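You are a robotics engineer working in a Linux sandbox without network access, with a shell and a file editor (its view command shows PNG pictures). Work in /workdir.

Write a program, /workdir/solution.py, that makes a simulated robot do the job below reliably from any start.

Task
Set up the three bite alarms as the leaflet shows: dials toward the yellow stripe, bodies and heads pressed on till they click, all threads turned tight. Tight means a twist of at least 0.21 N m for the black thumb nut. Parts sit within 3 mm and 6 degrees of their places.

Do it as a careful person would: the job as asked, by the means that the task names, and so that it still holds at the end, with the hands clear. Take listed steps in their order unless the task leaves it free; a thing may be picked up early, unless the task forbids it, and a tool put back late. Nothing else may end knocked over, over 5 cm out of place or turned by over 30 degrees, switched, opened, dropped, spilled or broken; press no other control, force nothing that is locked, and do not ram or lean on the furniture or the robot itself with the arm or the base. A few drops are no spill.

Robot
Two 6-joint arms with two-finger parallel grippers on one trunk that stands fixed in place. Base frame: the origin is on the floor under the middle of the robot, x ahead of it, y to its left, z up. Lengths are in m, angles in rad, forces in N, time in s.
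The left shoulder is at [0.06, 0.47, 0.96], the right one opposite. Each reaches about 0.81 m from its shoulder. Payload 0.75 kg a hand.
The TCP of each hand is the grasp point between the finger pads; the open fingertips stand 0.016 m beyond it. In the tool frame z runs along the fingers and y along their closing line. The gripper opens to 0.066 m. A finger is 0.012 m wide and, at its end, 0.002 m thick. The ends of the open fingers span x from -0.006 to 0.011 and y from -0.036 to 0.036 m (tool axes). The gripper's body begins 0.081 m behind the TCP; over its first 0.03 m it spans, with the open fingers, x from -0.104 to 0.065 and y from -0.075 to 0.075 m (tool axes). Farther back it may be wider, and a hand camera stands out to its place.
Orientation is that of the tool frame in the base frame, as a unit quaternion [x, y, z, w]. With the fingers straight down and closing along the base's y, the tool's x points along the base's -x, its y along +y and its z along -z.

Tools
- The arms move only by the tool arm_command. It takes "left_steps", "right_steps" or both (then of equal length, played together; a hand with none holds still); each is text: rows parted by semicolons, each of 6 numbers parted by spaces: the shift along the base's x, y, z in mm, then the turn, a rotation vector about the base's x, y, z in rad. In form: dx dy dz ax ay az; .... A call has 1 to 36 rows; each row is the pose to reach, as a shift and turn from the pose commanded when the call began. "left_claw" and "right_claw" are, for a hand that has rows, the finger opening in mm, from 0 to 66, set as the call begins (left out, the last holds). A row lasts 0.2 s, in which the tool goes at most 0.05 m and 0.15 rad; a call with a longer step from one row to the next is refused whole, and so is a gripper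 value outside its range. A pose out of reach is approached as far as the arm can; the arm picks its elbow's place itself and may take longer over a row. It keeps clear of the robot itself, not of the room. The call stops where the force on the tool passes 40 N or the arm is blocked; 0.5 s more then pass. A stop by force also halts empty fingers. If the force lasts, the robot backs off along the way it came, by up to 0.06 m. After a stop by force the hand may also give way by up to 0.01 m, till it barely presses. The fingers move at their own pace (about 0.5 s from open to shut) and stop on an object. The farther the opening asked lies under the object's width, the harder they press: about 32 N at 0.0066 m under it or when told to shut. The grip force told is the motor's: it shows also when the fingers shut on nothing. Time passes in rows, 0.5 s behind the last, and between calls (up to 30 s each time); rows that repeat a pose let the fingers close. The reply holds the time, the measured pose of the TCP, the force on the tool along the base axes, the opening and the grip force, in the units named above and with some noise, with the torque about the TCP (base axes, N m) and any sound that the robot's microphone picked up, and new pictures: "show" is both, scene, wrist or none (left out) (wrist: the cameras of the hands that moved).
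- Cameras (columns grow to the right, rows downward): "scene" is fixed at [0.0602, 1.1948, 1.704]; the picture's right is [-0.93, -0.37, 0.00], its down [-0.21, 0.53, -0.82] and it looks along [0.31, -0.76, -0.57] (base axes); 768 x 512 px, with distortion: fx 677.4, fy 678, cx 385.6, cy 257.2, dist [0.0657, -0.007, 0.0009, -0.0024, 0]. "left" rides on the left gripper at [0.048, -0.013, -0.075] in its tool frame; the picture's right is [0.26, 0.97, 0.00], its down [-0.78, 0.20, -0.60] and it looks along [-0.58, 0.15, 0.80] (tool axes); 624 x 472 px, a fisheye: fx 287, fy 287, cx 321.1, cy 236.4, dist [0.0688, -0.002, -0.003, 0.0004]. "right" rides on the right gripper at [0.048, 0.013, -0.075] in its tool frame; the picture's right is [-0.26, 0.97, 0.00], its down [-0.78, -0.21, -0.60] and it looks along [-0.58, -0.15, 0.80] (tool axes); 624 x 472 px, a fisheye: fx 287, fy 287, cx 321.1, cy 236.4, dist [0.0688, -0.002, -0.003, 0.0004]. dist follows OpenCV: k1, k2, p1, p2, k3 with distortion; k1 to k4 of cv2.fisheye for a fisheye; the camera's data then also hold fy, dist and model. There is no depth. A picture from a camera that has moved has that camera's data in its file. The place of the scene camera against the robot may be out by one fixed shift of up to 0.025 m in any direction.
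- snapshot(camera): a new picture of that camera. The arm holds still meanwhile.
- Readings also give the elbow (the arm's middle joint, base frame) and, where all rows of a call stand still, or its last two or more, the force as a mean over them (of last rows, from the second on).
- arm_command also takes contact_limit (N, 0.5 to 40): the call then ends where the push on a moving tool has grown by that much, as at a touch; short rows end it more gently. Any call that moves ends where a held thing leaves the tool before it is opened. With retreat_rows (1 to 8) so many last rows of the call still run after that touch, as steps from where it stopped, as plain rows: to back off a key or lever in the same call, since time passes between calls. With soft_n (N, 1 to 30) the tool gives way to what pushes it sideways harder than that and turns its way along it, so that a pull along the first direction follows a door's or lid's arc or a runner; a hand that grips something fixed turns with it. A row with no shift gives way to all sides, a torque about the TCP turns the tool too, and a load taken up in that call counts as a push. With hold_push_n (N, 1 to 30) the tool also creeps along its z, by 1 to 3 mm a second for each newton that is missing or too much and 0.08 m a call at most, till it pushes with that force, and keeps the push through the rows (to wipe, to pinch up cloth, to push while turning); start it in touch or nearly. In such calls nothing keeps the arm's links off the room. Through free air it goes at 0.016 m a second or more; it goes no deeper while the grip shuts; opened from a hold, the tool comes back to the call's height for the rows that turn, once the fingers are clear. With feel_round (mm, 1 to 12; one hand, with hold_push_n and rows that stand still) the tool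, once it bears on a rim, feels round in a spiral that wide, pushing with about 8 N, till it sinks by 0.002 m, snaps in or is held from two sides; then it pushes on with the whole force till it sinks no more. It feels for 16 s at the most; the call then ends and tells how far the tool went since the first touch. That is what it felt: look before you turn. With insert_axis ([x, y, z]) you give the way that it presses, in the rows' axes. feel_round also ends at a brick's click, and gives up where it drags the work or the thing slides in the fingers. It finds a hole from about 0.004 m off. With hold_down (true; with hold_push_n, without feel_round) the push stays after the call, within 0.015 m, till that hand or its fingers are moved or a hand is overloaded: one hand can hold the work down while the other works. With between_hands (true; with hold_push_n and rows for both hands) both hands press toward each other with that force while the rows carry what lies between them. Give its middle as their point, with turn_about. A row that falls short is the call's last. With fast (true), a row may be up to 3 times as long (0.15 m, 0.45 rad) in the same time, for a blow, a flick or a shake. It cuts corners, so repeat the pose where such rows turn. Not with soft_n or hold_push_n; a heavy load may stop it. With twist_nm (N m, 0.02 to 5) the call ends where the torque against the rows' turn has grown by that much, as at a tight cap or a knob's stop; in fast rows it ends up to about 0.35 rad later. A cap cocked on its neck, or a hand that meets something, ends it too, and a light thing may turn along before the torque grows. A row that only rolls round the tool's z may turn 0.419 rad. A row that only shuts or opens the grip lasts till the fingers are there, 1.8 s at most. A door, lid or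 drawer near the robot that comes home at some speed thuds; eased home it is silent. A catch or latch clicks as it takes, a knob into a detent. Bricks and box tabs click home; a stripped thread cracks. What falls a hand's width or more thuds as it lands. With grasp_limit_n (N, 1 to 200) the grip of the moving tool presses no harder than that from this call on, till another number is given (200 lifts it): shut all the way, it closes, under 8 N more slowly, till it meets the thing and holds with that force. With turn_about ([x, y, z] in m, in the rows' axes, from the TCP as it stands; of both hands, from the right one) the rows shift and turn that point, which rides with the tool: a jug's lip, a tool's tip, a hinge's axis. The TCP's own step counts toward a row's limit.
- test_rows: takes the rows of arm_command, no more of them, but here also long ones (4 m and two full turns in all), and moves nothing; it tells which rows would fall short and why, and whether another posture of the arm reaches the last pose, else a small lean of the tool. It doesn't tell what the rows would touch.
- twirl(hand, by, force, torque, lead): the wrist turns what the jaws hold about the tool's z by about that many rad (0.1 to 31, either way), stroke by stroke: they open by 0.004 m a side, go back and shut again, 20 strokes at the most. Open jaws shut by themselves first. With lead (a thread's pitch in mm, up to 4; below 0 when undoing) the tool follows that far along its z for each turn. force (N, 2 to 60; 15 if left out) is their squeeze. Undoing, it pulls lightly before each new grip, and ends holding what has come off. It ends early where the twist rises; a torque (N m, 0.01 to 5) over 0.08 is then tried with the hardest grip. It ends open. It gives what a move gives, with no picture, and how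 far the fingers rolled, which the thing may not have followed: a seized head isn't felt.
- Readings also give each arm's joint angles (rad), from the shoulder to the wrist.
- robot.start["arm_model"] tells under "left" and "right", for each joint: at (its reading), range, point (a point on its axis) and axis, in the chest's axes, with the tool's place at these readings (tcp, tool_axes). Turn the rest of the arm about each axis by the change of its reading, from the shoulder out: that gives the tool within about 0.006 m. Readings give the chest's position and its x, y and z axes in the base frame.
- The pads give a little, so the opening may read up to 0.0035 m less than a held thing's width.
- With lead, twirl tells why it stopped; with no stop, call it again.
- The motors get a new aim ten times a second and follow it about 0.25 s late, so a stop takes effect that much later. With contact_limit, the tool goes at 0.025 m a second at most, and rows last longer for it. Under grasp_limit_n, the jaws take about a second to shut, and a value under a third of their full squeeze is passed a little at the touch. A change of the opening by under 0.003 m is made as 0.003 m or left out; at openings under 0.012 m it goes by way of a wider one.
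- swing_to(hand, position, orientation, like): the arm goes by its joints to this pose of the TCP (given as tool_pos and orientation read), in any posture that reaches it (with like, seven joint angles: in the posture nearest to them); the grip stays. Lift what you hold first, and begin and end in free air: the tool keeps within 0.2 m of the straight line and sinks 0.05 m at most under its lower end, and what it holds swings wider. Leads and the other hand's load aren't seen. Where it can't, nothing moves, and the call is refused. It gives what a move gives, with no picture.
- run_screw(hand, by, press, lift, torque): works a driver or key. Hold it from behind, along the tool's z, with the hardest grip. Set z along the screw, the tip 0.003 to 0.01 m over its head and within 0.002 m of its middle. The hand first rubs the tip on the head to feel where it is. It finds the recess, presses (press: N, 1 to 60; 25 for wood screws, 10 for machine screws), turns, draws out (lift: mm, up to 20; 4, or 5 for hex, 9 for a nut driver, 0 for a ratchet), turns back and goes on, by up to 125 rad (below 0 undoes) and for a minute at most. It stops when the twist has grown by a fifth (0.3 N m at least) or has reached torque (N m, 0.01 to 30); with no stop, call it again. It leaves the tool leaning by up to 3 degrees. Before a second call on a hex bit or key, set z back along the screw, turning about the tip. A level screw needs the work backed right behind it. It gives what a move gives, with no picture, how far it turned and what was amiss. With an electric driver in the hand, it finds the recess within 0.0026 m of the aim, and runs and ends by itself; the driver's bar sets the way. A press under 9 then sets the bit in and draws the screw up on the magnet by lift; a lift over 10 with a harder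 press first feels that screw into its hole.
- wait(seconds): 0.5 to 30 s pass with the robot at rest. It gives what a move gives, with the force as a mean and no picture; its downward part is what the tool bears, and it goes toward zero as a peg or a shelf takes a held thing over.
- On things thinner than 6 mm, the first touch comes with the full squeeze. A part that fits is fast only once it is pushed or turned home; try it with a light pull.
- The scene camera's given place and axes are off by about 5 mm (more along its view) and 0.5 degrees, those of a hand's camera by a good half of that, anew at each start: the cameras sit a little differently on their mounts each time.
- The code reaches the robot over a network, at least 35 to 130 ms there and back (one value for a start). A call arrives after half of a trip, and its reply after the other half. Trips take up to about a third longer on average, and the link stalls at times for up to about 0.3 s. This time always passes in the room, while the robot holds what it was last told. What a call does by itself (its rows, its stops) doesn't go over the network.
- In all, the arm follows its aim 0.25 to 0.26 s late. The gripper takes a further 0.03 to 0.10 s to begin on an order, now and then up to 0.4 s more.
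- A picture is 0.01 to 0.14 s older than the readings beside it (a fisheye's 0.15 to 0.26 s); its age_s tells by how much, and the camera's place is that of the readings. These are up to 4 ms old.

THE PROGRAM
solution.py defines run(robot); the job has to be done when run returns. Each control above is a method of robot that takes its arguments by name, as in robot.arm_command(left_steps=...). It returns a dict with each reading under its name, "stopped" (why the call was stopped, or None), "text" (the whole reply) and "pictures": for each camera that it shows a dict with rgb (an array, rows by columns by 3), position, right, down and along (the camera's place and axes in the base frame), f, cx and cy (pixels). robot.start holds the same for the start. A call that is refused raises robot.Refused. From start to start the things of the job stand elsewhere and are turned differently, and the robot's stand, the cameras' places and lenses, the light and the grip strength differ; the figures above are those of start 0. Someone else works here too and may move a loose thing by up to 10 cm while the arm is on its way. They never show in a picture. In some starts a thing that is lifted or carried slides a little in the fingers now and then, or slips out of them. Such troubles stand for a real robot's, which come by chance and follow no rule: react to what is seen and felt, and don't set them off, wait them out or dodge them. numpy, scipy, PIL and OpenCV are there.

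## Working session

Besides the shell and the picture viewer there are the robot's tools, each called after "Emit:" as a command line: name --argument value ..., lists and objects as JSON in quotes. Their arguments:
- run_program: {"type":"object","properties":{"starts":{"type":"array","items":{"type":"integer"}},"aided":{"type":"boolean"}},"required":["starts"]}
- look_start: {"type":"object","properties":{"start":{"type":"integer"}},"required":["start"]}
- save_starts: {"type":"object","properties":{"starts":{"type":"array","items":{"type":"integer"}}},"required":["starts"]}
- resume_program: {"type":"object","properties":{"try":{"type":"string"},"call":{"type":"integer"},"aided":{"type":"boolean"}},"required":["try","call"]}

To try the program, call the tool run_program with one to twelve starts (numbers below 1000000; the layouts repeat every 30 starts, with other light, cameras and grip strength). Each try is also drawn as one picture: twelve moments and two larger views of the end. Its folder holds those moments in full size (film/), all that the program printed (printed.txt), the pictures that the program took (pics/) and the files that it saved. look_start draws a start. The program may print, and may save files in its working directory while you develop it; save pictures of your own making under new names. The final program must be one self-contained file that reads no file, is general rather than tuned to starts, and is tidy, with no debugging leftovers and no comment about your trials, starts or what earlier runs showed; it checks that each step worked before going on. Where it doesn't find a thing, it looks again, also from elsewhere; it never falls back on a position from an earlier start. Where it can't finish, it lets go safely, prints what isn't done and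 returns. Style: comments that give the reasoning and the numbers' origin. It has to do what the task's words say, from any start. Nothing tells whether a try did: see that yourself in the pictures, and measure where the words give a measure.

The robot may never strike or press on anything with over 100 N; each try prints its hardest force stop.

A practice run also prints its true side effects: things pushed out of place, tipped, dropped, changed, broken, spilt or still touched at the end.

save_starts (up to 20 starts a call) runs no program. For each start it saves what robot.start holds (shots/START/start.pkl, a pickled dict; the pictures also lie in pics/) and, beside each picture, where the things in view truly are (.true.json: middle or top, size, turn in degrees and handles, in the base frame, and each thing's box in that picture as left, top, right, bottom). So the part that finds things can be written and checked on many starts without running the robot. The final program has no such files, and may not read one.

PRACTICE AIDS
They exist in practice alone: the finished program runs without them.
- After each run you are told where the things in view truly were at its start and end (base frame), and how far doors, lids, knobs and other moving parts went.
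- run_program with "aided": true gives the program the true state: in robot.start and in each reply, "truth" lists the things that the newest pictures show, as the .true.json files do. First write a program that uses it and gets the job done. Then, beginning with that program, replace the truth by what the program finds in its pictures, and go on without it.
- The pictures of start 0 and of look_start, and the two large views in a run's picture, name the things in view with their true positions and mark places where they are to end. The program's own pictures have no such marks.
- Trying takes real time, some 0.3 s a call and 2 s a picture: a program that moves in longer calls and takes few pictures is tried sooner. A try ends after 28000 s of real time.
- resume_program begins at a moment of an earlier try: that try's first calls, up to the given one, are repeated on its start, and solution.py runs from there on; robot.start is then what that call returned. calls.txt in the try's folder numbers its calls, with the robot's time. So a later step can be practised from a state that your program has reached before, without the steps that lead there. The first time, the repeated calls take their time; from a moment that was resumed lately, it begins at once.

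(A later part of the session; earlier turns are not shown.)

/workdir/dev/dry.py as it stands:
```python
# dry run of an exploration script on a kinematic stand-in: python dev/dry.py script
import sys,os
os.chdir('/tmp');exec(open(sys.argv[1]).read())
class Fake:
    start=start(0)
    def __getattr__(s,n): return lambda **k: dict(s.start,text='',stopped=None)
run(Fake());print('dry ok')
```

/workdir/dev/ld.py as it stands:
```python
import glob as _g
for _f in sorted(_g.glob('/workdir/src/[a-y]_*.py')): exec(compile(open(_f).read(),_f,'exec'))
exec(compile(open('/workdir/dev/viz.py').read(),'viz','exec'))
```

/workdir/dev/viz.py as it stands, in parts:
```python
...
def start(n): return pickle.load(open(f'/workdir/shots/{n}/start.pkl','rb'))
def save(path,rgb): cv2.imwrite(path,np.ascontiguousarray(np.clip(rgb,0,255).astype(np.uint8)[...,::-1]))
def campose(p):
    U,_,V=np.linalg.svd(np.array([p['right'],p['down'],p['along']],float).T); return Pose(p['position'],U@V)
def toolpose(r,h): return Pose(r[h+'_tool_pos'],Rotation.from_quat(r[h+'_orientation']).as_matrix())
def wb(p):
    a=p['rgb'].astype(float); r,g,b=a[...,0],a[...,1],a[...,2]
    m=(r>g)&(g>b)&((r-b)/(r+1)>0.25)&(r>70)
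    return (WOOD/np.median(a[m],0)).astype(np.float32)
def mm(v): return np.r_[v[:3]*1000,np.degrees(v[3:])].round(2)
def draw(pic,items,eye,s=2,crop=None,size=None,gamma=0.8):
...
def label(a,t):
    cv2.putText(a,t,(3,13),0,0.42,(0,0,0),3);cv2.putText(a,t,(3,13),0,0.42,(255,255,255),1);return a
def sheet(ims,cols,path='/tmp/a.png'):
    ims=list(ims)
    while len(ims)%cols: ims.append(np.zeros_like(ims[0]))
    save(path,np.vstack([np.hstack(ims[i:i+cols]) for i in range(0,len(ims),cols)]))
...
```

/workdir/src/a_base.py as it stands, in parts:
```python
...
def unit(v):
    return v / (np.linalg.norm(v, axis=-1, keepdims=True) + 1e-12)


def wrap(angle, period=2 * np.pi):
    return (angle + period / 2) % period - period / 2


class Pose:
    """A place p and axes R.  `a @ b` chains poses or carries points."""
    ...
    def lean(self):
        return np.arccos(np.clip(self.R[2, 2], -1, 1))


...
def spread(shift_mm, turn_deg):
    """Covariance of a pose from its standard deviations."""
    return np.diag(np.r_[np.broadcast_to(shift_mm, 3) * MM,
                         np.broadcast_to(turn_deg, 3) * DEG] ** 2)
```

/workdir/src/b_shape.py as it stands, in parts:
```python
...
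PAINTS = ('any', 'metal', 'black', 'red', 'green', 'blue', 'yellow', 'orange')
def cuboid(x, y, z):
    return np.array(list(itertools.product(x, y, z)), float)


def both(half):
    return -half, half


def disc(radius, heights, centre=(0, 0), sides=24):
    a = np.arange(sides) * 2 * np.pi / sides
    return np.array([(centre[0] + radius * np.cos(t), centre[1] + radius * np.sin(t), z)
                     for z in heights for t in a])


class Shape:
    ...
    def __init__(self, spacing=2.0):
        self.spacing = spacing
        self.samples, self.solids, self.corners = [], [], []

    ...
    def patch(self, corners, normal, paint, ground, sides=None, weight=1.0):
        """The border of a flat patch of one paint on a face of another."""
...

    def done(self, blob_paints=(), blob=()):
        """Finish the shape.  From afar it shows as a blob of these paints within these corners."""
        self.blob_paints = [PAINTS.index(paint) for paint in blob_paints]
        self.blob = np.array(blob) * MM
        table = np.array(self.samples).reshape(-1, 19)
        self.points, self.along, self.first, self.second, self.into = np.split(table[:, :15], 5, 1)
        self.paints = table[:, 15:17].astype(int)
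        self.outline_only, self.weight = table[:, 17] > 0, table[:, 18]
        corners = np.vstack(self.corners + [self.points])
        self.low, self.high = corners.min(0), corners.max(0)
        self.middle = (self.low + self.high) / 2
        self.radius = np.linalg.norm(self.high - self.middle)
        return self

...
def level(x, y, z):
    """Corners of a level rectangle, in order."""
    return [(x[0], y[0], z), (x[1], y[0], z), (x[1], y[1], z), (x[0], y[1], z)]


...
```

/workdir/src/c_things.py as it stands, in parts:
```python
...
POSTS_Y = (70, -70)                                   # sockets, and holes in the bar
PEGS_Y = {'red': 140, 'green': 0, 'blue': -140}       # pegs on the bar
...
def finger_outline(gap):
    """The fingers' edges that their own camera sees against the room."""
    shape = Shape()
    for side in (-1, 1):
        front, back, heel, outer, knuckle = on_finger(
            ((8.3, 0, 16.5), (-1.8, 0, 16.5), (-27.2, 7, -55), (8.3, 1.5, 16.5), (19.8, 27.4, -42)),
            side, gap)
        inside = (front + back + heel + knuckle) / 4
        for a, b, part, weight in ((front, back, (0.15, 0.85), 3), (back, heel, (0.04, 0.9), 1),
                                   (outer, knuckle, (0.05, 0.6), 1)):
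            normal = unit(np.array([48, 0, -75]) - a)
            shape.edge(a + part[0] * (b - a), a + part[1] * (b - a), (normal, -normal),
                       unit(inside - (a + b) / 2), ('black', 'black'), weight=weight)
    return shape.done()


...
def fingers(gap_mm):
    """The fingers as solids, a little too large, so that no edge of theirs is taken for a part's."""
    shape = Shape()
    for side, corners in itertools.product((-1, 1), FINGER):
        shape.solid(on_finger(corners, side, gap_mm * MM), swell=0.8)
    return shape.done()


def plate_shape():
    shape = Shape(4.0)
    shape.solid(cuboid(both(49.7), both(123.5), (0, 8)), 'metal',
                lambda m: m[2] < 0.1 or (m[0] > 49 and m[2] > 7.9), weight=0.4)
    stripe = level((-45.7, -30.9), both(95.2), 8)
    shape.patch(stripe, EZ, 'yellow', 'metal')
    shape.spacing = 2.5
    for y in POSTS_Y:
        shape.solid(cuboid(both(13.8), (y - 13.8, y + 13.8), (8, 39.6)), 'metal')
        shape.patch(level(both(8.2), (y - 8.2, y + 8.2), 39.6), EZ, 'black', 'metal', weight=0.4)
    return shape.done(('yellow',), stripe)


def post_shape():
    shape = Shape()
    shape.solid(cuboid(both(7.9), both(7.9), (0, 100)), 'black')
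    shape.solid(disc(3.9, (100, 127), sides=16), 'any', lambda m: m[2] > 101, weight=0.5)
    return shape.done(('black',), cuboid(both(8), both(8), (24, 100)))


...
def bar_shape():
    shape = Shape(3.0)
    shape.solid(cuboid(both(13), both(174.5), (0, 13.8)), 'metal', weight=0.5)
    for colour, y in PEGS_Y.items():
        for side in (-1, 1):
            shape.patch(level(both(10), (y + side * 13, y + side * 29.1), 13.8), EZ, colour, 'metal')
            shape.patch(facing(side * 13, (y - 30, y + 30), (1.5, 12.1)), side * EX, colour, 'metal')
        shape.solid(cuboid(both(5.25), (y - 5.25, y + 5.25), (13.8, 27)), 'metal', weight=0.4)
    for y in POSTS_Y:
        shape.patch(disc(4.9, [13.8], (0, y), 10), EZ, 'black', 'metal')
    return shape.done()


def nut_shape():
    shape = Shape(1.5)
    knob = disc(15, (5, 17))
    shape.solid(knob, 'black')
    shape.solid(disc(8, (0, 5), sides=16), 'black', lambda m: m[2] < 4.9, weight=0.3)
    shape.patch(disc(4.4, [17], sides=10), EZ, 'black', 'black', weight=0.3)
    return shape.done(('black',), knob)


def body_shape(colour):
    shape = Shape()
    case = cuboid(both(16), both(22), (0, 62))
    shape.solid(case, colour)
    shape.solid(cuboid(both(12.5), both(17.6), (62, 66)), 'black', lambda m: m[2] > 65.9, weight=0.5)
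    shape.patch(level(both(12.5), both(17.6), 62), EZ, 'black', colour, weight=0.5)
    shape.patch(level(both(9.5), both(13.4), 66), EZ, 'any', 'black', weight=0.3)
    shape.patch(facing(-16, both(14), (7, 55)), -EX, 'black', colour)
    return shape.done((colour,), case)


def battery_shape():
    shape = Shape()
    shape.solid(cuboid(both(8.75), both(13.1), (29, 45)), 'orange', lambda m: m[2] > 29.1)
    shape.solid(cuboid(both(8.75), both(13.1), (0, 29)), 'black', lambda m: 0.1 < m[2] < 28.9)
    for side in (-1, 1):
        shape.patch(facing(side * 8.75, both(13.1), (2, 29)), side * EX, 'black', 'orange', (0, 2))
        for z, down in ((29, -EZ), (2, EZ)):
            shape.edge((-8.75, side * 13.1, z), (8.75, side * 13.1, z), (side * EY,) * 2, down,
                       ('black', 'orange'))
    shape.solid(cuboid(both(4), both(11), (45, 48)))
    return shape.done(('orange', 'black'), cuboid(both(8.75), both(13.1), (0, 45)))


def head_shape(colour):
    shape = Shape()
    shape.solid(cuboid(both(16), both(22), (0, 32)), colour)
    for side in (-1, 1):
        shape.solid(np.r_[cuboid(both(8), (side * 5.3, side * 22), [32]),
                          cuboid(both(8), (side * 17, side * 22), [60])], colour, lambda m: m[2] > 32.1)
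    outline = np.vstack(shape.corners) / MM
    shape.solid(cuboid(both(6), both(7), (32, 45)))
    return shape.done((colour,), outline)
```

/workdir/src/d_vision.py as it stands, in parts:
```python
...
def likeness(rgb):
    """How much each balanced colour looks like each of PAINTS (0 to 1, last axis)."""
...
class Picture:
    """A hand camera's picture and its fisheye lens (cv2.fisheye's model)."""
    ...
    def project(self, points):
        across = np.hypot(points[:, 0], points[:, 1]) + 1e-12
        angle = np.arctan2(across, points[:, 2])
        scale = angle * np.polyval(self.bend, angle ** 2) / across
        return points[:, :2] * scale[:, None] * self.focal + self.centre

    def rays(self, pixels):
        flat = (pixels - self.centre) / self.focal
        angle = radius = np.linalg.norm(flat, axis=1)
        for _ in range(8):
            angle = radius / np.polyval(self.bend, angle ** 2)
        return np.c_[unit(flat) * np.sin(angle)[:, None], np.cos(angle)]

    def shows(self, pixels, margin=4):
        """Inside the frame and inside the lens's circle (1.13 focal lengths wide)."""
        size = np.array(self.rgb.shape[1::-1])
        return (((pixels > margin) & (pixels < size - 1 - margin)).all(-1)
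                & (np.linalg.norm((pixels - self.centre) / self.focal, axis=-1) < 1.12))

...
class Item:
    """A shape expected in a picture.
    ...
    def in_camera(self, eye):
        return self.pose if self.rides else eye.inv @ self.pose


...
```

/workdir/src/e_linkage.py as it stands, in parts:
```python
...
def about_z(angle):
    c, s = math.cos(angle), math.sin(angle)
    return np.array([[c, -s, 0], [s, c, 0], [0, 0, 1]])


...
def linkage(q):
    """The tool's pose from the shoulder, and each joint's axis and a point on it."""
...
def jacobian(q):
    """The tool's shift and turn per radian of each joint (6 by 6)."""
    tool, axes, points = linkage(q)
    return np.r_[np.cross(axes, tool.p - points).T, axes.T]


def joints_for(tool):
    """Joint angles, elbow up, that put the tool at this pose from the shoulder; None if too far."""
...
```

```bash
cd /workdir
cat > src/f_arm.py <<'E'
# ---------------------------------------------------------------------------
# One arm: where it truly is, and how to get its soft joints to a pose
# ---------------------------------------------------------------------------

class Trouble(Exception):
    """A step did not work out; the job looks again and goes on from what it sees."""


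OPEN = 0.066

# Joint stiffness in N m/rad, from the force readings while pressing on the table.
STIFFNESS = np.array([90, 265, 400, 70, 120, 20.])


class Arm:
    """Joint angles q leave out the fixed third reading and turn the same way in both arms.

    `errors` is what the readings miss, learned from the pictures: the joints' offsets (6), the
    sag of shoulder, elbow and wrist (3), shifts of the shoulder (3) and of the fingers (3), and
    a rest (6) that only holds near the posture of the last picture.
    """

    DOUBT = np.r_[0.015, 0.015, 0.015, 0.03, 0.03, 0.07, 0.015, 0.015, 0.015,
                  np.array([4, 4, 12, 3, 3, 3, 1.2, 1.2, 1.2]) * MM, np.full(3, 0.4 * DEG)]

    def __init__(self, robot, name):
        self.robot, self.name = robot, name
        self.side = 1 if name == 'left' else -1
        self.signs = np.array([-self.side, 1, 1, -self.side, 1, -self.side])
        model = robot.start['arm_model'][name]
        self.shoulder = np.add(robot.start['chest position'], model['point'][1]) - TABLE * EZ
        self.limits = np.delete(model['range'], 2, 0) + (0.1, -0.1)
        self.errors = np.zeros(len(self.DOUBT))
        self.trim = np.zeros(6)   # what this arm's joints trail by beyond `lead`
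        self.aim = None           # commanded joints, None while unknown
        self.load = None          # the thing in the fingers
        self.grip = None          # its pose in the tool frame, as an Item
        self.read(robot.start)
        self.anchor = self.q

    def read(self, reply):
        self.reply = reply
        self.q = np.delete(reply[self.name + '_joint angles'], 2) * self.signs
        self.gap = reply[self.name + '_finger_gap']
        self.force = np.array(reply.get(self.name + '_mean force', reply[self.name + '_ft_force']))
        self.moment = np.array(reply[self.name + '_moment'])

    # -- where the tool truly is

    def nearness(self, q):
        """How much of the rest still holds: it fades over about half a radian of joint travel."""
        return math.exp(-np.linalg.norm((q - self.anchor) * (1, 1, 1, 0.5, 0.5, 0.3)) / 0.5)

    @staticmethod
    def bent(q, errors):
        fore = math.sin(q[1] + q[2])
        hand = math.sin(q[1] + q[2] + q[4])
        levers = math.sin(q[1] + CRANK) + fore - 1.5, fore - 0.9, hand - 0.5
        return q + errors[:6] + np.insert(errors[6:9] * levers, (0, 2, 3), 0)

    def tool_at(self, q, errors=None):
        errors = self.errors if errors is None else errors
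        tool = linkage(self.bent(q, errors))[0] @ Pose(errors[12:15])
        return tool + (self.shoulder + errors[9:12]) + self.nearness(q) * errors[15:]

    @property
    def tool(self):
        return self.tool_at(self.q)

    @property
    def eye(self):
        return self.tool @ self.mount

    def joints(self, tool):
        """The readings at which the tool is truly at this pose; None if that is out of reach."""
        errors, rest, q = self.errors, np.zeros(6), None
        for _ in range(2):
            true = joints_for((tool + -rest) @ Pose(-errors[12:15]) + -(self.shoulder + errors[9:12]))
            if true is None:
                return None
            q = 2 * true - self.bent(true - errors[:6], errors) - errors[:6]
            rest = self.nearness(q) * errors[15:]
        return q if (self.limits[:, 0] < q).all() and (q < self.limits[:, 1]).all() else None

    def correct(self, step):
        self.errors = self.errors + step

    def sway(self, point):
        """How the errors shift and turn a point that rides with the tool (6 rows)."""
        tool = self.tool
        held = Pose(tool.inv @ point)
        return np.array([((self.tool_at(self.q, self.errors + 1e-5 * e) @ held) - (tool @ held)) / 1e-5
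                         for e in np.eye(len(self.errors))]).T

    # -- moving

    def lead(self, q, ways):
        """How far the aim must be from q for the joints to rest there, coming these ways (-1 to 1).

        Friction and weight in mrad, fitted to moves in free air; the shoulder's grow with reach.
        """
        tool, axes, points = linkage(q)
        sink = -np.cross(axes, tool.p - 0.1 * tool.R[:, 2] - points)[:, 2]
        friction = np.array([2.6, 2.5 + 39 * sink[1], 8.6, 2.6, 3.8, 3.7])
        weight = np.array([0, -1, 20, 0, -3.5, 0]) - np.array([0, 50, 80, 125, 0, 0]) * sink
        return (friction * ways + weight) * 1e-3 + self.trim

    def swing(self, q):
        """Go to q by the robot's own way.  Only this tells the commanded pose for certain."""
        tool = linkage(q)[0]
        self.read(self.robot.swing_to(
            hand=self.name, position=(tool.p + self.shoulder + TABLE * EZ).tolist(),
            orientation=Rotation.from_matrix(tool.R).as_quat().tolist(),
            like=np.insert(q * self.signs, 2, 0).tolist()))
        self.aim = q

    def send(self, aims, claw=None, show=False, pace=1.0, rest=2, **options):
        """Command these joint aims in turn, then stand for `rest` rows.

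        At pace 1 a row is just under the robot's limit of 0.05 m and 0.15 rad.
        """
        rows, last = [], self.aim
        for aim in aims:
            step = np.abs(np.r_[np.linalg.norm((jacobian((aim + last) / 2) @ (aim - last)).reshape(2, 3),
                                               axis=1) / (0.04, 0.12), (aim - last) / 0.15])
            count = int(step.max() / pace) + 1
            rows += [last + (aim - last) * (i + 1) / count for i in range(count)]
            last = aim
        rows += [last] * rest
        if claw is not None:
            options[self.name + '_claw'] = float(np.clip(claw, 0, OPEN) / MM)
        heard = ''
        while rows:
            batch, rows = rows[:36], rows[36:]
            origin = linkage(self.aim)[0]
            options[self.name + '_steps'] = ';'.join(
                '%.3f %.3f %.3f %.6f %.6f %.6f' % tuple((linkage(row)[0] - origin) / ([MM] * 3 + [1] * 3))
                for row in batch)
            self.read(self.robot.arm_command(show='wrist' if show and not rows else 'none', **options))
            self.aim = batch[-1]
            heard += self.reply['text']
            if self.reply['stopped']:
                self.aim = self.q
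                break
        self.heard = heard
        return self.reply

    def follow(self, path, push=np.zeros(6), **options):
        """Lead the joints along a list of angles.  `push` is a force and torque to add at the end."""
        aims, last, ways = [], self.q, np.zeros(6)
        for q in path:
            # A joint with less than 3 mrad to go is left in the middle of its friction.
            ways = np.where(np.abs(q - last) > 0.003, np.sign(q - last), ways)
            aims.append(q + self.lead(q, ways))
            last = q
        aims[-1] = aims[-1] + jacobian(last).T @ push / STIFFNESS
        return self.send(aims, **options)
E
cat > src/g_room.py <<'E'
# ---------------------------------------------------------------------------
# The room: what is where, kept up to date from every picture
# ---------------------------------------------------------------------------

# A thing on the table is free along it; the table holds its height and lean.
def standing(shift_mm, turn_deg):
    return spread((shift_mm, shift_mm, 0.2), (0.2, 0.2, turn_deg))


UPRIGHT = Pose()


class Thing:
    def __init__(self, name, shape, period=2 * np.pi, loose=True):
        self.name, self.shape, self.loose = name, shape, loose
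        self.period = period   # the turn about its z after which it looks the same
        self.pose = None       # None while not found
        self.rests = [UPRIGHT]
        self.held = False
        self.state = None      # what the last picture told: 'seen', 'missed' or None (not in view)
        self.match = 0.0

    def correct(self, step):
        if self.pose:
            self.pose = self.pose + step


class Belief:
    """One covariance over the arms' errors and the things' poses (a Kalman filter).

    Because they share it, a picture ties the hand to the things in it to a fraction of a
    millimetre, though neither is known that well in the room.
    """

    def __init__(self, arms, things):
        sizes = [len(Arm.DOUBT)] * len(arms) + [6] * len(things)
        ends = np.cumsum(sizes)
        self.slots = {owner: slice(end - size, end)
                      for owner, size, end in zip(arms + things, sizes, ends)}
        self.cov = np.zeros((ends[-1], ends[-1]))
        for arm in arms:
            self.assume(arm, np.diag(Arm.DOUBT ** 2))

    def assume(self, owner, cov):
        slot = self.slots[owner]
        self.cov[slot, :] = self.cov[:, slot] = 0
        self.cov[slot, slot] = cov

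    def loosen(self, owner, cov):
        self.cov[self.slots[owner], self.slots[owner]] += cov

    def moved(self, arm):
        """Fade the arm's rest error with its way since the last picture."""
        # Even a short way leaves a little doubt: the readings come in steps of 1.5 mrad.
        keep = min(arm.nearness(arm.q), 0.95)
        rest = slice(self.slots[arm].stop - 6, self.slots[arm].stop)
        self.cov[rest, :] *= keep
        self.cov[:, rest] *= keep
        self.cov[rest, rest] += (1 - keep ** 2) * np.diag(Arm.DOUBT[-6:] ** 2)
        arm.errors[-6:] *= keep
        arm.anchor = arm.q

    def view(self, arm, thing, pose):
        """How the state moves the thing against the arm's camera, and the doubt that follows."""
        H = np.zeros((6, len(self.cov)))
        H[:, self.slots[arm]] = -arm.sway(pose.p)
        H[:, self.slots[thing]] = np.eye(6)
        # The shapes and the lens are good to about 0.3 mm and 0.3 degrees.
        return H, H @ self.cov @ H.T + spread(0.3, 0.3)

    def update(self, H, before, after, step):
        """Take over a fit that moved the thing by `step` and shrank its doubt."""
        gain = self.cov @ H.T @ np.linalg.inv(before)
        self.cov -= gain @ (before - after) @ gain.T
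        self.cov = (self.cov + self.cov.T) / 2
        for owner, slot in self.slots.items():
            owner.correct(gain[slot] @ step)


class Sight:
    """One picture of an arm's camera, and the work of telling what it shows."""

    def __init__(self, room, arm, data):
        self.room, self.arm = room, arm
        self.picture = Picture(data, arm.balance)
        self.hand = [Item(fingers(round(arm.gap / MM)), arm.mount.inv, rides=True, measured=False)]

    def screens(self, but=None):
        """All that may hide something."""
        items = [Item(thing.shape, thing.pose, measured=False) for thing in self.room.things
                 if thing.pose and thing is not but and not thing.held]
        if self.arm.load not in (None, but):
            items.append(Item(self.arm.load.shape, self.arm.mount.inv @ self.arm.grip, None, True, False))
        return self.hand + items

    def reach(self, point, cov):
        """Three times the doubt about a point, in pixels."""
        distance = np.linalg.norm(point - self.arm.eye.p)
        doubt = np.sqrt(np.linalg.eigvalsh(cov[:3, :3])[-1])
        return int(np.clip(3 * doubt / distance * self.picture.focal[0], 6, 24))

    def try_pose(self, thing, pose, cov, reach):
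        item = Item(thing.shape, pose, cov.copy())
        fit(self.picture, [item] + self.screens(thing), self.arm.eye, reach=reach)
        return item

    def check(self, thing):
        """Refine a known thing's pose, or note that it is not where it should be."""
        thing.state = None
        middle = self.arm.eye.inv @ (thing.pose @ thing.shape.middle)
        # Beyond 0.45 m a millimetre is less than two thirds of a pixel.
        if middle[2] < -thing.shape.radius or np.linalg.norm(middle) > 0.45:
            return
        H, cov = self.room.belief.view(self.arm, thing, thing.pose)
        item = self.try_pose(thing, thing.pose, cov, self.reach(thing.pose.p, cov))
        if item.seen < 10:
            return
        step = item.pose - thing.pose
        thing.match = item.match
        if item.match > 0.35 and step @ np.linalg.solve(cov, step) < 40:
            thing.state = 'seen'
            self.room.belief.update(H, cov, item.cov, step)
        else:
            thing.state = 'missed'

    def check_load(self):
        """Refine how the held thing sits in the fingers."""
        arm, thing = self.arm, self.arm.load
        turned = np.kron(np.eye(2), arm.mount.R.T)
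        item = Item(thing.shape, arm.mount.inv @ arm.grip, turned @ arm.grip_cov @ turned.T, True)
        fit(self.picture, [item] + self.screens(thing), arm.eye, reach=16)
        thing.match = item.match
        thing.state = 'seen' if item.seen > 10 and item.match > 0.3 else 'missed'
        if thing.state == 'seen':
            arm.grip, arm.grip_cov = arm.mount @ item.pose, turned.T @ item.cov @ turned

    # -- finding things anew

    def cover(self, items):
        """Mask of the pixels that these items take."""
        mask = np.zeros(self.picture.rgb.shape[:2], np.uint8)
        for item in items:
            pose = item.in_camera(self.arm.eye)
            for corners in item.shape.corners:
                # Straight edges bend in a fisheye picture, so cut each solid into many points.
                mix = np.linspace(0, 1, 5)[:, None, None, None]
                points = pose @ (corners[:8, None] * mix + corners[None] * (1 - mix)).reshape(-1, 3)
                points = points[points[:, 2] > 0.005]
                if len(points):
                    outline = cv2.convexHull(self.picture.project(points).round().astype(np.int32))
                    cv2.fillConvexPoly(mask, outline, 1)
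        return cv2.dilate(mask, np.ones((3, 3))) > 0

    def on_level(self, pixel, height):
        eye = self.arm.eye
        ray = eye.R @ self.picture.rays(np.array([pixel]))[0]
        return eye.p + ray * (height - eye.p[2]) / min(ray[2], -1e-3)

    def probes(self, shape, pose):
        """Pixels that should (weight above 0) and should not (below 0) have the shape's paints."""
        found = []
        for paints, corners in shape.blobs:
            hull = cv2.convexHull(self.picture.project((self.arm.eye.inv @ pose) @ corners)
                                  .astype(np.float32))[:, 0]
            way = np.r_[0, np.cumsum(np.linalg.norm(np.roll(hull, -1, 0) - hull, axis=1))]
            rim = np.stack([np.interp(np.linspace(0, way[-1], 24, endpoint=False), way, np.r_[c, c[0]])
                            for c in hull.T], 1)
            out = unit(np.roll(rim, -1, 0) - np.roll(rim, 1, 0))[:, ::-1] * (1, -1)
            share = 1 / 24 / len(shape.blobs)
            found += [(paints, np.r_[rim - 2 * out, (rim + rim.mean(0)) / 2], share / 2),
                      (paints[:1], rim + 2.5 * out, -share)]
        return found

    def guesses(self, thing, layer, pixel, size):
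        """Poses on the table that explain a blob, with their scores (1 at best)."""
        shape = thing.shape
        span = np.arange(-size, size + 1, max(1, size // 7))
        shifts = np.stack(np.meshgrid(span, span), -1).reshape(-1, 2)
        for rest in thing.rests:
            anchor = rest @ shape.blobs[0][1].mean(0)
            period = thing.period if rest.lean < 0.1 else 2 * np.pi
            # Steps of yaw that move the shape's far end by 5 mm.
            for yaw in np.arange(0, period, 0.005 / np.linalg.norm((shape.high - shape.middle)[:2])):
                def placed(where):
                    return Pose(self.on_level(where, anchor[2]) - about_z(yaw) @ anchor,
                                about_z(yaw)) @ rest

                votes = 0
                for paints, pixels, weight in self.probes(shape, placed(pixel)):
                    cells = np.clip(pixels.round().astype(int) + shifts[:, None], 0,
                                    np.array(self.picture.rgb.shape[1::-1]) - 1)
                    votes += weight * layer(paints)[cells[..., 1], cells[..., 0]].sum(1)
                yield votes.max(), placed(pixel + shifts[votes.argmax()])

    def blobs(self, thing, layer):
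        """Middle and size (px) of the blobs on the table that might be a piece of this thing."""
        paints, corners = thing.shape.blobs[0]
        mask = cv2.morphologyEx((layer(paints[:1]) > 0.5).astype(np.uint8), cv2.MORPH_OPEN,
                                np.ones((3, 3)))
        _, _, stats, middles = cv2.connectedComponentsWithStats(mask)
        sides = np.sort(np.ptp(corners, axis=0))
        for (_, _, width, height, area), pixel in zip(stats[1:], middles[1:]):
            point = self.on_level(pixel, corners[:, 2].mean())
            scale = self.picture.focal[0] / np.linalg.norm(point - self.arm.eye.p)
            if within_reach(point) and 0.15 < area / (sides[1] * sides[2] * scale ** 2) < 5:
                yield pixel, int(min(max(width, height, sides[2] * scale) / 2, 28))

    def search(self, wanted):
        """Look for these things among the blobs that no other thing explains."""
        like = likeness(self.picture.rgb)
        like[~self.picture.shows(np.indices(like.shape[:2]).T[..., ::-1].swapaxes(0, 1))] = 0
        for thing in wanted:
            thing.state = None
        while wanted:
            taken = self.cover(self.hand + [Item(thing.shape, thing.pose) for thing in self.room.things
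                                            if thing.state == 'seen' and thing.shape.radius < 0.1])
            layer = functools.lru_cache(None)(lambda paints: like[..., paints].max(-1) * ~taken)
            finds = []
            for thing in {thing.shape: thing for thing in wanted[::-1]}.values():
                for pixel, size in self.blobs(thing, layer):
                    ranked = sorted(self.guesses(thing, layer, pixel, size), key=lambda g: -g[0])
                    for score, pose in ranked[:4]:
                        if score > 0.45:
                            finds.append(self.weigh(thing, pose, score))
            finds = sorted((find for find in finds if find[0] > 0), key=lambda find: -find[0])
            accepted = []
            for _, thing, pose in finds:
                twins = [other for other in wanted if other.shape is thing.shape]
                if twins and all(np.linalg.norm(pose.p - other.pose.p) > 0.025 for other in accepted):
                    accepted += self.accept(twins[0], pose)
                    wanted = [other for other in wanted if other not in accepted]
            if not accepted:
                return

    def weigh(self, thing, pose, score):
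        """Fit a guess's edges; its worth is 0 unless both edges and paints agree."""
        sway = self.arm.sway(pose.p)
        slot = self.room.belief.slots[self.arm]
        item = self.try_pose(thing, pose, sway @ self.room.belief.cov[slot, slot] @ sway.T
                             + standing(10, 10), 6)
        return item.match * score * (item.match > 0.45 and item.seen > 12), thing, pose

    def accept(self, thing, pose):
        thing.pose = pose
        self.room.belief.assume(thing, standing(20, 10))
        self.check(thing)
        if thing.state != 'seen':
            thing.pose = None
        return [thing] if thing.pose else []


def within_reach(point):
    """On the part of the table that an arm can work on."""
    return point[0] > 0.2 and math.hypot(point[0] - 0.06, abs(point[1]) - 0.47) < 0.78
E
python - <<'E'
import re
s=open('/workdir/src/b_shape.py').read()
s=s.replace('''    def done(self, blob_paints=(), blob=()):
        """Finish the shape.  From afar it shows as a blob of these paints within these corners."""
        self.blob_paints = [PAINTS.index(paint) for paint in blob_paints]
        self.blob = np.array(blob) * MM
''','''    def blob(self, corners, *paints):
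        """From afar these corners enclose these paints, and the first paint ends there."""
        self.blobs.append((tuple(map(PAINTS.index, paints)), np.array(corners) * MM))

    def done(self):
''').replace("self.samples, self.solids, self.corners = [], [], []","self.samples, self.solids, self.corners, self.blobs = [], [], [], []")
open('/workdir/src/b_shape.py','w').write(s)
s=open('/workdir/src/c_things.py').read()
s=s.replace("    return shape.done(('yellow',), stripe)","    shape.blob(stripe, 'yellow')\n    return shape.done()")
s=s.replace("    return shape.done(('black',), cuboid(both(8), both(8), (24, 100)))","    shape.blob(cuboid(both(8), both(8), (24, 100)), 'black')\n    return shape.done()")
s=s.replace("    return shape.done(('black',), knob)","    shape.blob(knob, 'black')\n    return shape.done()")
s=s.replace("    return shape.done((colour,), case)","    shape.blob(case, colour, 'black')\n    return shape.done()")
s=s.replace("    return shape.done(('orange', 'black'), cuboid(both(8.75), both(13.1), (0, 45)))","    shape.blob(cuboid(both(8.75), both(13.1), (29, 45)), 'orange')\n    return shape.done()")
s=s.replace("    outline = np.vstack(shape.corners) / MM\n","    shape.blob(np.vstack(shape.corners) / MM, colour)\n").replace("    return shape.done((colour,), outline)","    return shape.done()")
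s=s.replace("""        shape.patch(disc(4.9, [13.8], (0, y), 10), EZ, 'black', 'metal')
""","""        shape.patch(disc(4.9, [13.8], (0, y), 10), EZ, 'black', 'metal')
    for colour, side in itertools.product(('green', 'red', 'blue'), (-1, 1)):
        shape.blob(level(both(10), PEGS_Y[colour] + side * np.array([13, 29]), 13.8), colour)
""")
open('/workdir/src/c_things.py','w').write(s)
E
cat > src/h_looking.py <<'E'
class Room:
    """The arms, the things, and the pictures that keep their places known."""

    def __init__(self, robot):
        self.robot = robot
        self.arms = [Arm(robot, 'left'), Arm(robot, 'right')]
        post, nut, battery = post_shape(), nut_shape(), battery_shape()
        self.plate = Thing('plate', plate_shape(), loose=False)
        self.bar = Thing('bar', bar_shape())
        self.posts = [Thing('post', post, np.pi / 2) for _ in POSTS_Y]
        self.nuts = [Thing('nut', nut, 0.1) for _ in POSTS_Y]
        self.bodies = {c: Thing(c + ' body', body_shape(c)) for c in PEGS_Y}
        self.batteries = [Thing('battery', battery, np.pi) for _ in PEGS_Y]
        self.heads = {c: Thing(c + ' head', head_shape(c), np.pi) for c in PEGS_Y}
        self.things = [self.plate, self.bar, *self.bodies.values(), *self.heads.values(),
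                       *self.posts, *self.batteries, *self.nuts]
        for thing in self.posts:
            thing.rests = [Pose(0.006 * EZ)]   # the floor of the block's holes
        self.belief = Belief(self.arms, self.things)
        for arm in self.arms:
            self.mount_camera(arm, robot.start['pictures'][arm.name])

    def mount_camera(self, arm, data):
        """Balance the camera's colours on the table, and find its true place from the fingers."""
        r, g, b = np.moveaxis(data['rgb'].astype(float), -1, 0)
        wood = (r > g) & (g > b) & (r - b > 0.25 * r) & (r > 70)
        arm.balance = (WOOD / np.median(data['rgb'][wood], 0)).astype(np.float32)
        axes = Rotation.from_matrix(np.array([data['right'], data['down'], data['along']]).T)
        tool = Pose(arm.reply[arm.name + '_tool_pos'],
                    Rotation.from_quat(arm.reply[arm.name + '_orientation']).as_matrix())
        told = Pose(data['position'], axes.as_matrix()).inv @ tool
        picture, outline = Picture(data, arm.balance), finger_outline(arm.gap)
        tries = [Item(outline, told + depth * MM * EZ, spread(3, 0.3), True) for depth in range(-8, 9, 4)]
        for item in tries:
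            fit(picture, [item], reach=18)
        arm.mount = max(tries, key=lambda item: item.match).pose.inv

    def see(self, arm, search=()):
        """Take in the picture of the arm's last call; look anew for the things in `search`."""
        sight = Sight(self, arm, arm.reply['pictures'][arm.name])
        self.belief.moved(arm)
        if arm.load:
            sight.check_load()
        for thing in self.things:
            if thing.pose and not thing.held:
                sight.check(thing)
        sight.search([thing for thing in search if thing.state != 'seen' or not thing.pose])
        return sight
E
cat > dev/replay.py <<'E'
# replay of saved pictures (json camera data) through Room
import glob,time
from PIL import Image
class Fake:
    def __init__(s,st): s.start=st
def picdata(f):
    d=json.load(open(f[:-4]+'.json'));d['rgb']=np.array(Image.open(f).convert('RGB'));return d
def nominal(h):
    s=start(0);return toolpose(s,h).inv@campose(s['pictures'][h])
def truth(n): return json.load(open(glob.glob(f'/workdir/shots/{n}/pics/*scene*.true.json')[0]))['things']
def feed(room,f):
    h='left' if 'left' in f else 'right';arm=room.arms[h=='right'];d=picdata(f)
    arm.q=joints_for(campose(d)@nominal(h).inv+-(arm.shoulder+TABLE*EZ));arm.reply=dict(pictures={h:d});return arm
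def show(sight,**k):
    items=[Item(t.shape,t.pose) for t in sight.room.things if t.pose and not t.held]+sight.hand
    a=sight.arm
    if a.load: items.insert(0,Item(a.load.shape,a.mount.inv@a.grip,None,True))
    return draw(sight.picture,items,a.eye,**k)
E
cat > /tmp/t.py <<'E'
exec(open('/workdir/dev/ld.py').read());exec(open('/workdir/dev/replay.py').read())
import sys
ims=[]
for n in map(int,sys.argv[1:]):
    room=Room(Fake(start(n)));T=truth(n)
    for f in sorted(glob.glob(f'runs/007_start{n}/pics/*t.png'))[2:]:
        arm=feed(room,f);t0=time.time()
        s=room.see(arm,[t for t in room.things if not t.pose])
        print(f[-13:-4],'%.1fs'%(time.time()-t0),' '.join('%s:%s%.0f'%(t.name[0]+t.name.split()[-1][:3],t.state[0],t.match*100) for t in room.things if t.pose and t.state))
        ims.append(show(s,s=.8))
    for t in room.things:
        if not t.pose: print('MISSING',t.name);continue
        c=[x for x in T if all(w in x['name'] for w in t.name.split())]
        if not c: print(t.name,t.pose.p*1000,'%.1f'%(t.pose.yaw/DEG),end='; ');continue
        x=min(c,key=lambda x:np.linalg.norm(x['centre'][:2]-t.pose.p[:2]))
        print(t.name,((t.pose.p[:2]-x['centre'][:2])*1000).round(),'%.0f'%(wrap(t.pose.yaw-(x['yaw']+90)*DEG,t.period)/DEG),end='; ')
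    print()
sheet(ims[:12],4)
E
python /tmp/t.py 3
```

```text
/002_left 6.7s bbar:s47 bbod:s50 nnut:s69
/003_left 2.0s ppla:s69 bbar:s60 gbod:s46 bbod:m24 ghea:s55 bhea:s53
/005_left 0.6s gbod:s51 bbod:m30 bhea:s61
/006_left 0.6s ppla:s54 bbar:s71 gbod:s41 bbod:m20 ghea:s46 bhea:s54
009_right 0.6s bbat:s46 bbat:s45 nnut:s69 nnut:s75
010_right 0.6s ppos:s67 bbat:s49 bbat:s67 nnut:s65 nnut:s57
011_right 0.6s ppla:s78 bbar:s81 ppos:s38 ppos:s45 bbat:s42 bbat:s44 nnut:s78 nnut:s80
plate [589.67  42.21   0.03] -0.5; bar [-1. -6.] -1; MISSING red body
green body [ 2. -2.] 179; blue body [-53.  77.] 159; MISSING red head
green head [ 4. -6.] -2; blue head [ 1. -6.] -1; post [  1. -11.] -2; post [-2. -9.] -0; battery [ -2. -11.] -1; battery [ -3. -10.] 0; MISSING battery
nut [-2. -8.] -1; nut [ -3. -10.] -3; 
```

View /tmp/a.png

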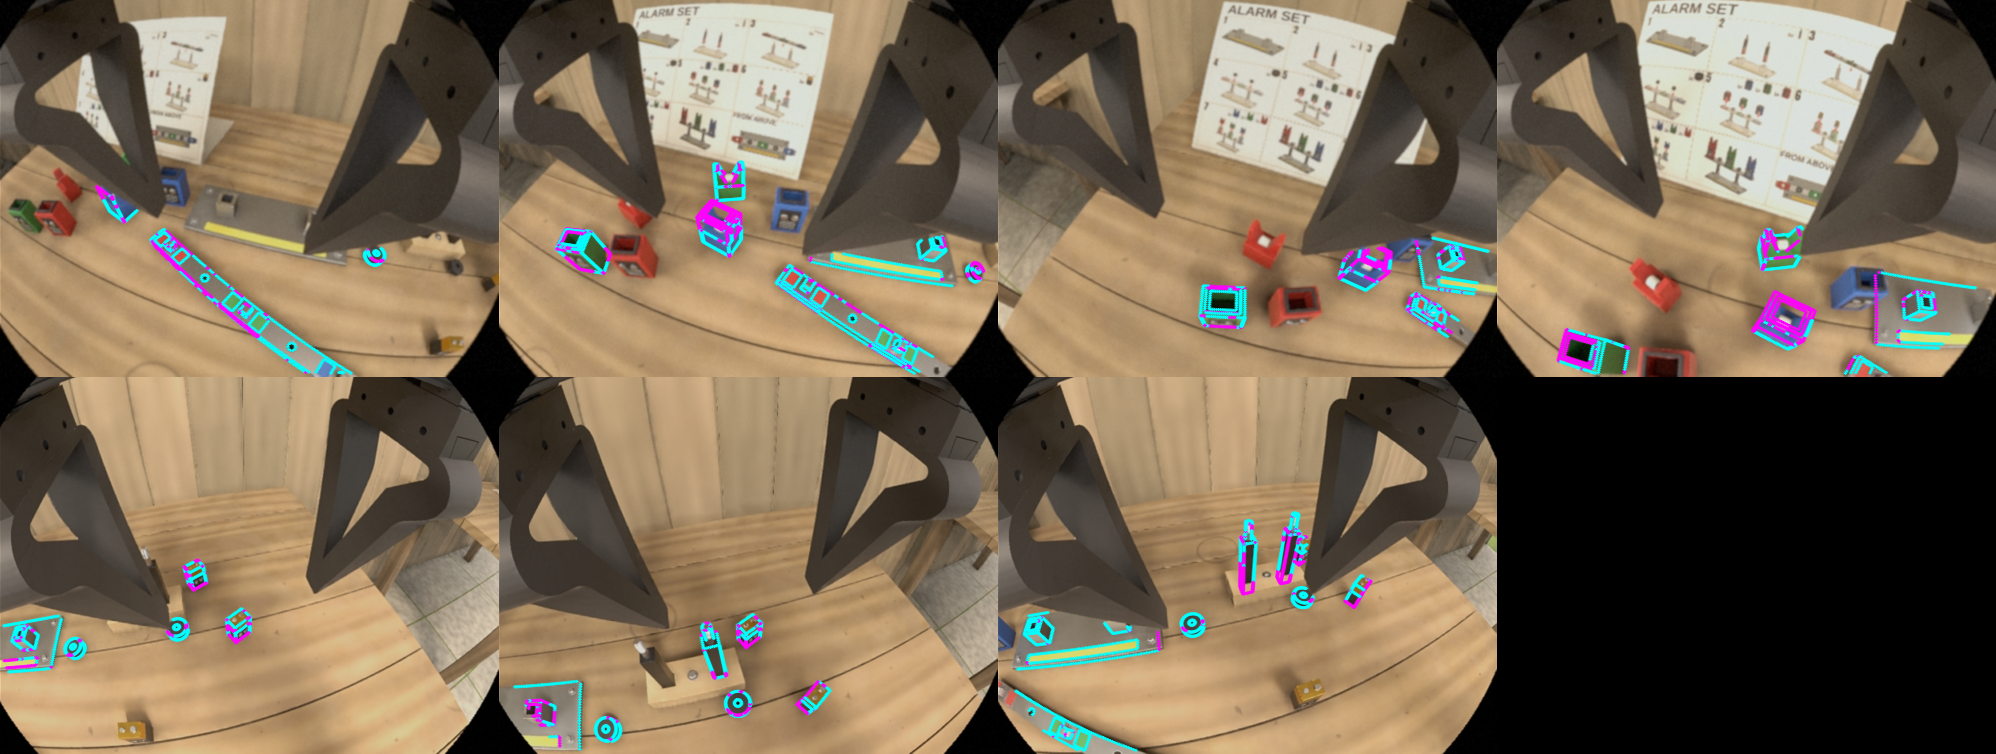

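```bash
cd /workdir; cat > /tmp/t2.py <<'E'
exec(open('/workdir/dev/ld.py').read());exec(open('/workdir/dev/replay.py').read())
ims=[];plot=np.full((700,900,3),255,np.uint8)
def P(u,v): return int(350+u*250),int(280-v*170)
for n in range(30):
    s=start(n)
    for h in('left','right'):
        d=s['pictures'][h];rgb=cv2.GaussianBlur(d['rgb'].astype(np.float32),(0,0),.6)*wb(d)
        T=json.load(open(glob.glob(f'shots/{n}/pics/*{h}*.true.json')[0]))['things']
        for x in T:
            if not any(k in x['name'] for k in('alarm','nut','post')) or 'box' not in x: continue
            l,t,r,b=x['box'];c=rgb[max(t,0):b+1,max(l,0):r+1].reshape(-1,3)
            for p in c[np.random.default_rng(0).permutation(len(c))[:150]]:
                q=p+4
                cv2.circle(plot,P(np.log(q[0]/q[1]),np.log(q[2]/q[1])),1,np.clip(p*1.2,0,255).tolist(),-1)
        if h=='left': ims.append(label(cv2.resize(np.clip(rgb[::-1,::-1],0,255).astype(np.uint8),None,fx=.4,fy=.4,interpolation=cv2.INTER_AREA),str(n)))
for u in np.arange(-1,2.1,.5):
    for v in np.arange(-2,1.6,.5): cv2.drawMarker(plot,P(u,v),(0,0,0),0,7)
cv2.drawMarker(plot,P(0,0),(255,0,255),0,25)
save('/tmp/b.png',plot);sheet(ims,6)
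E
python /tmp/t2.py
```

```text
(no output)
```

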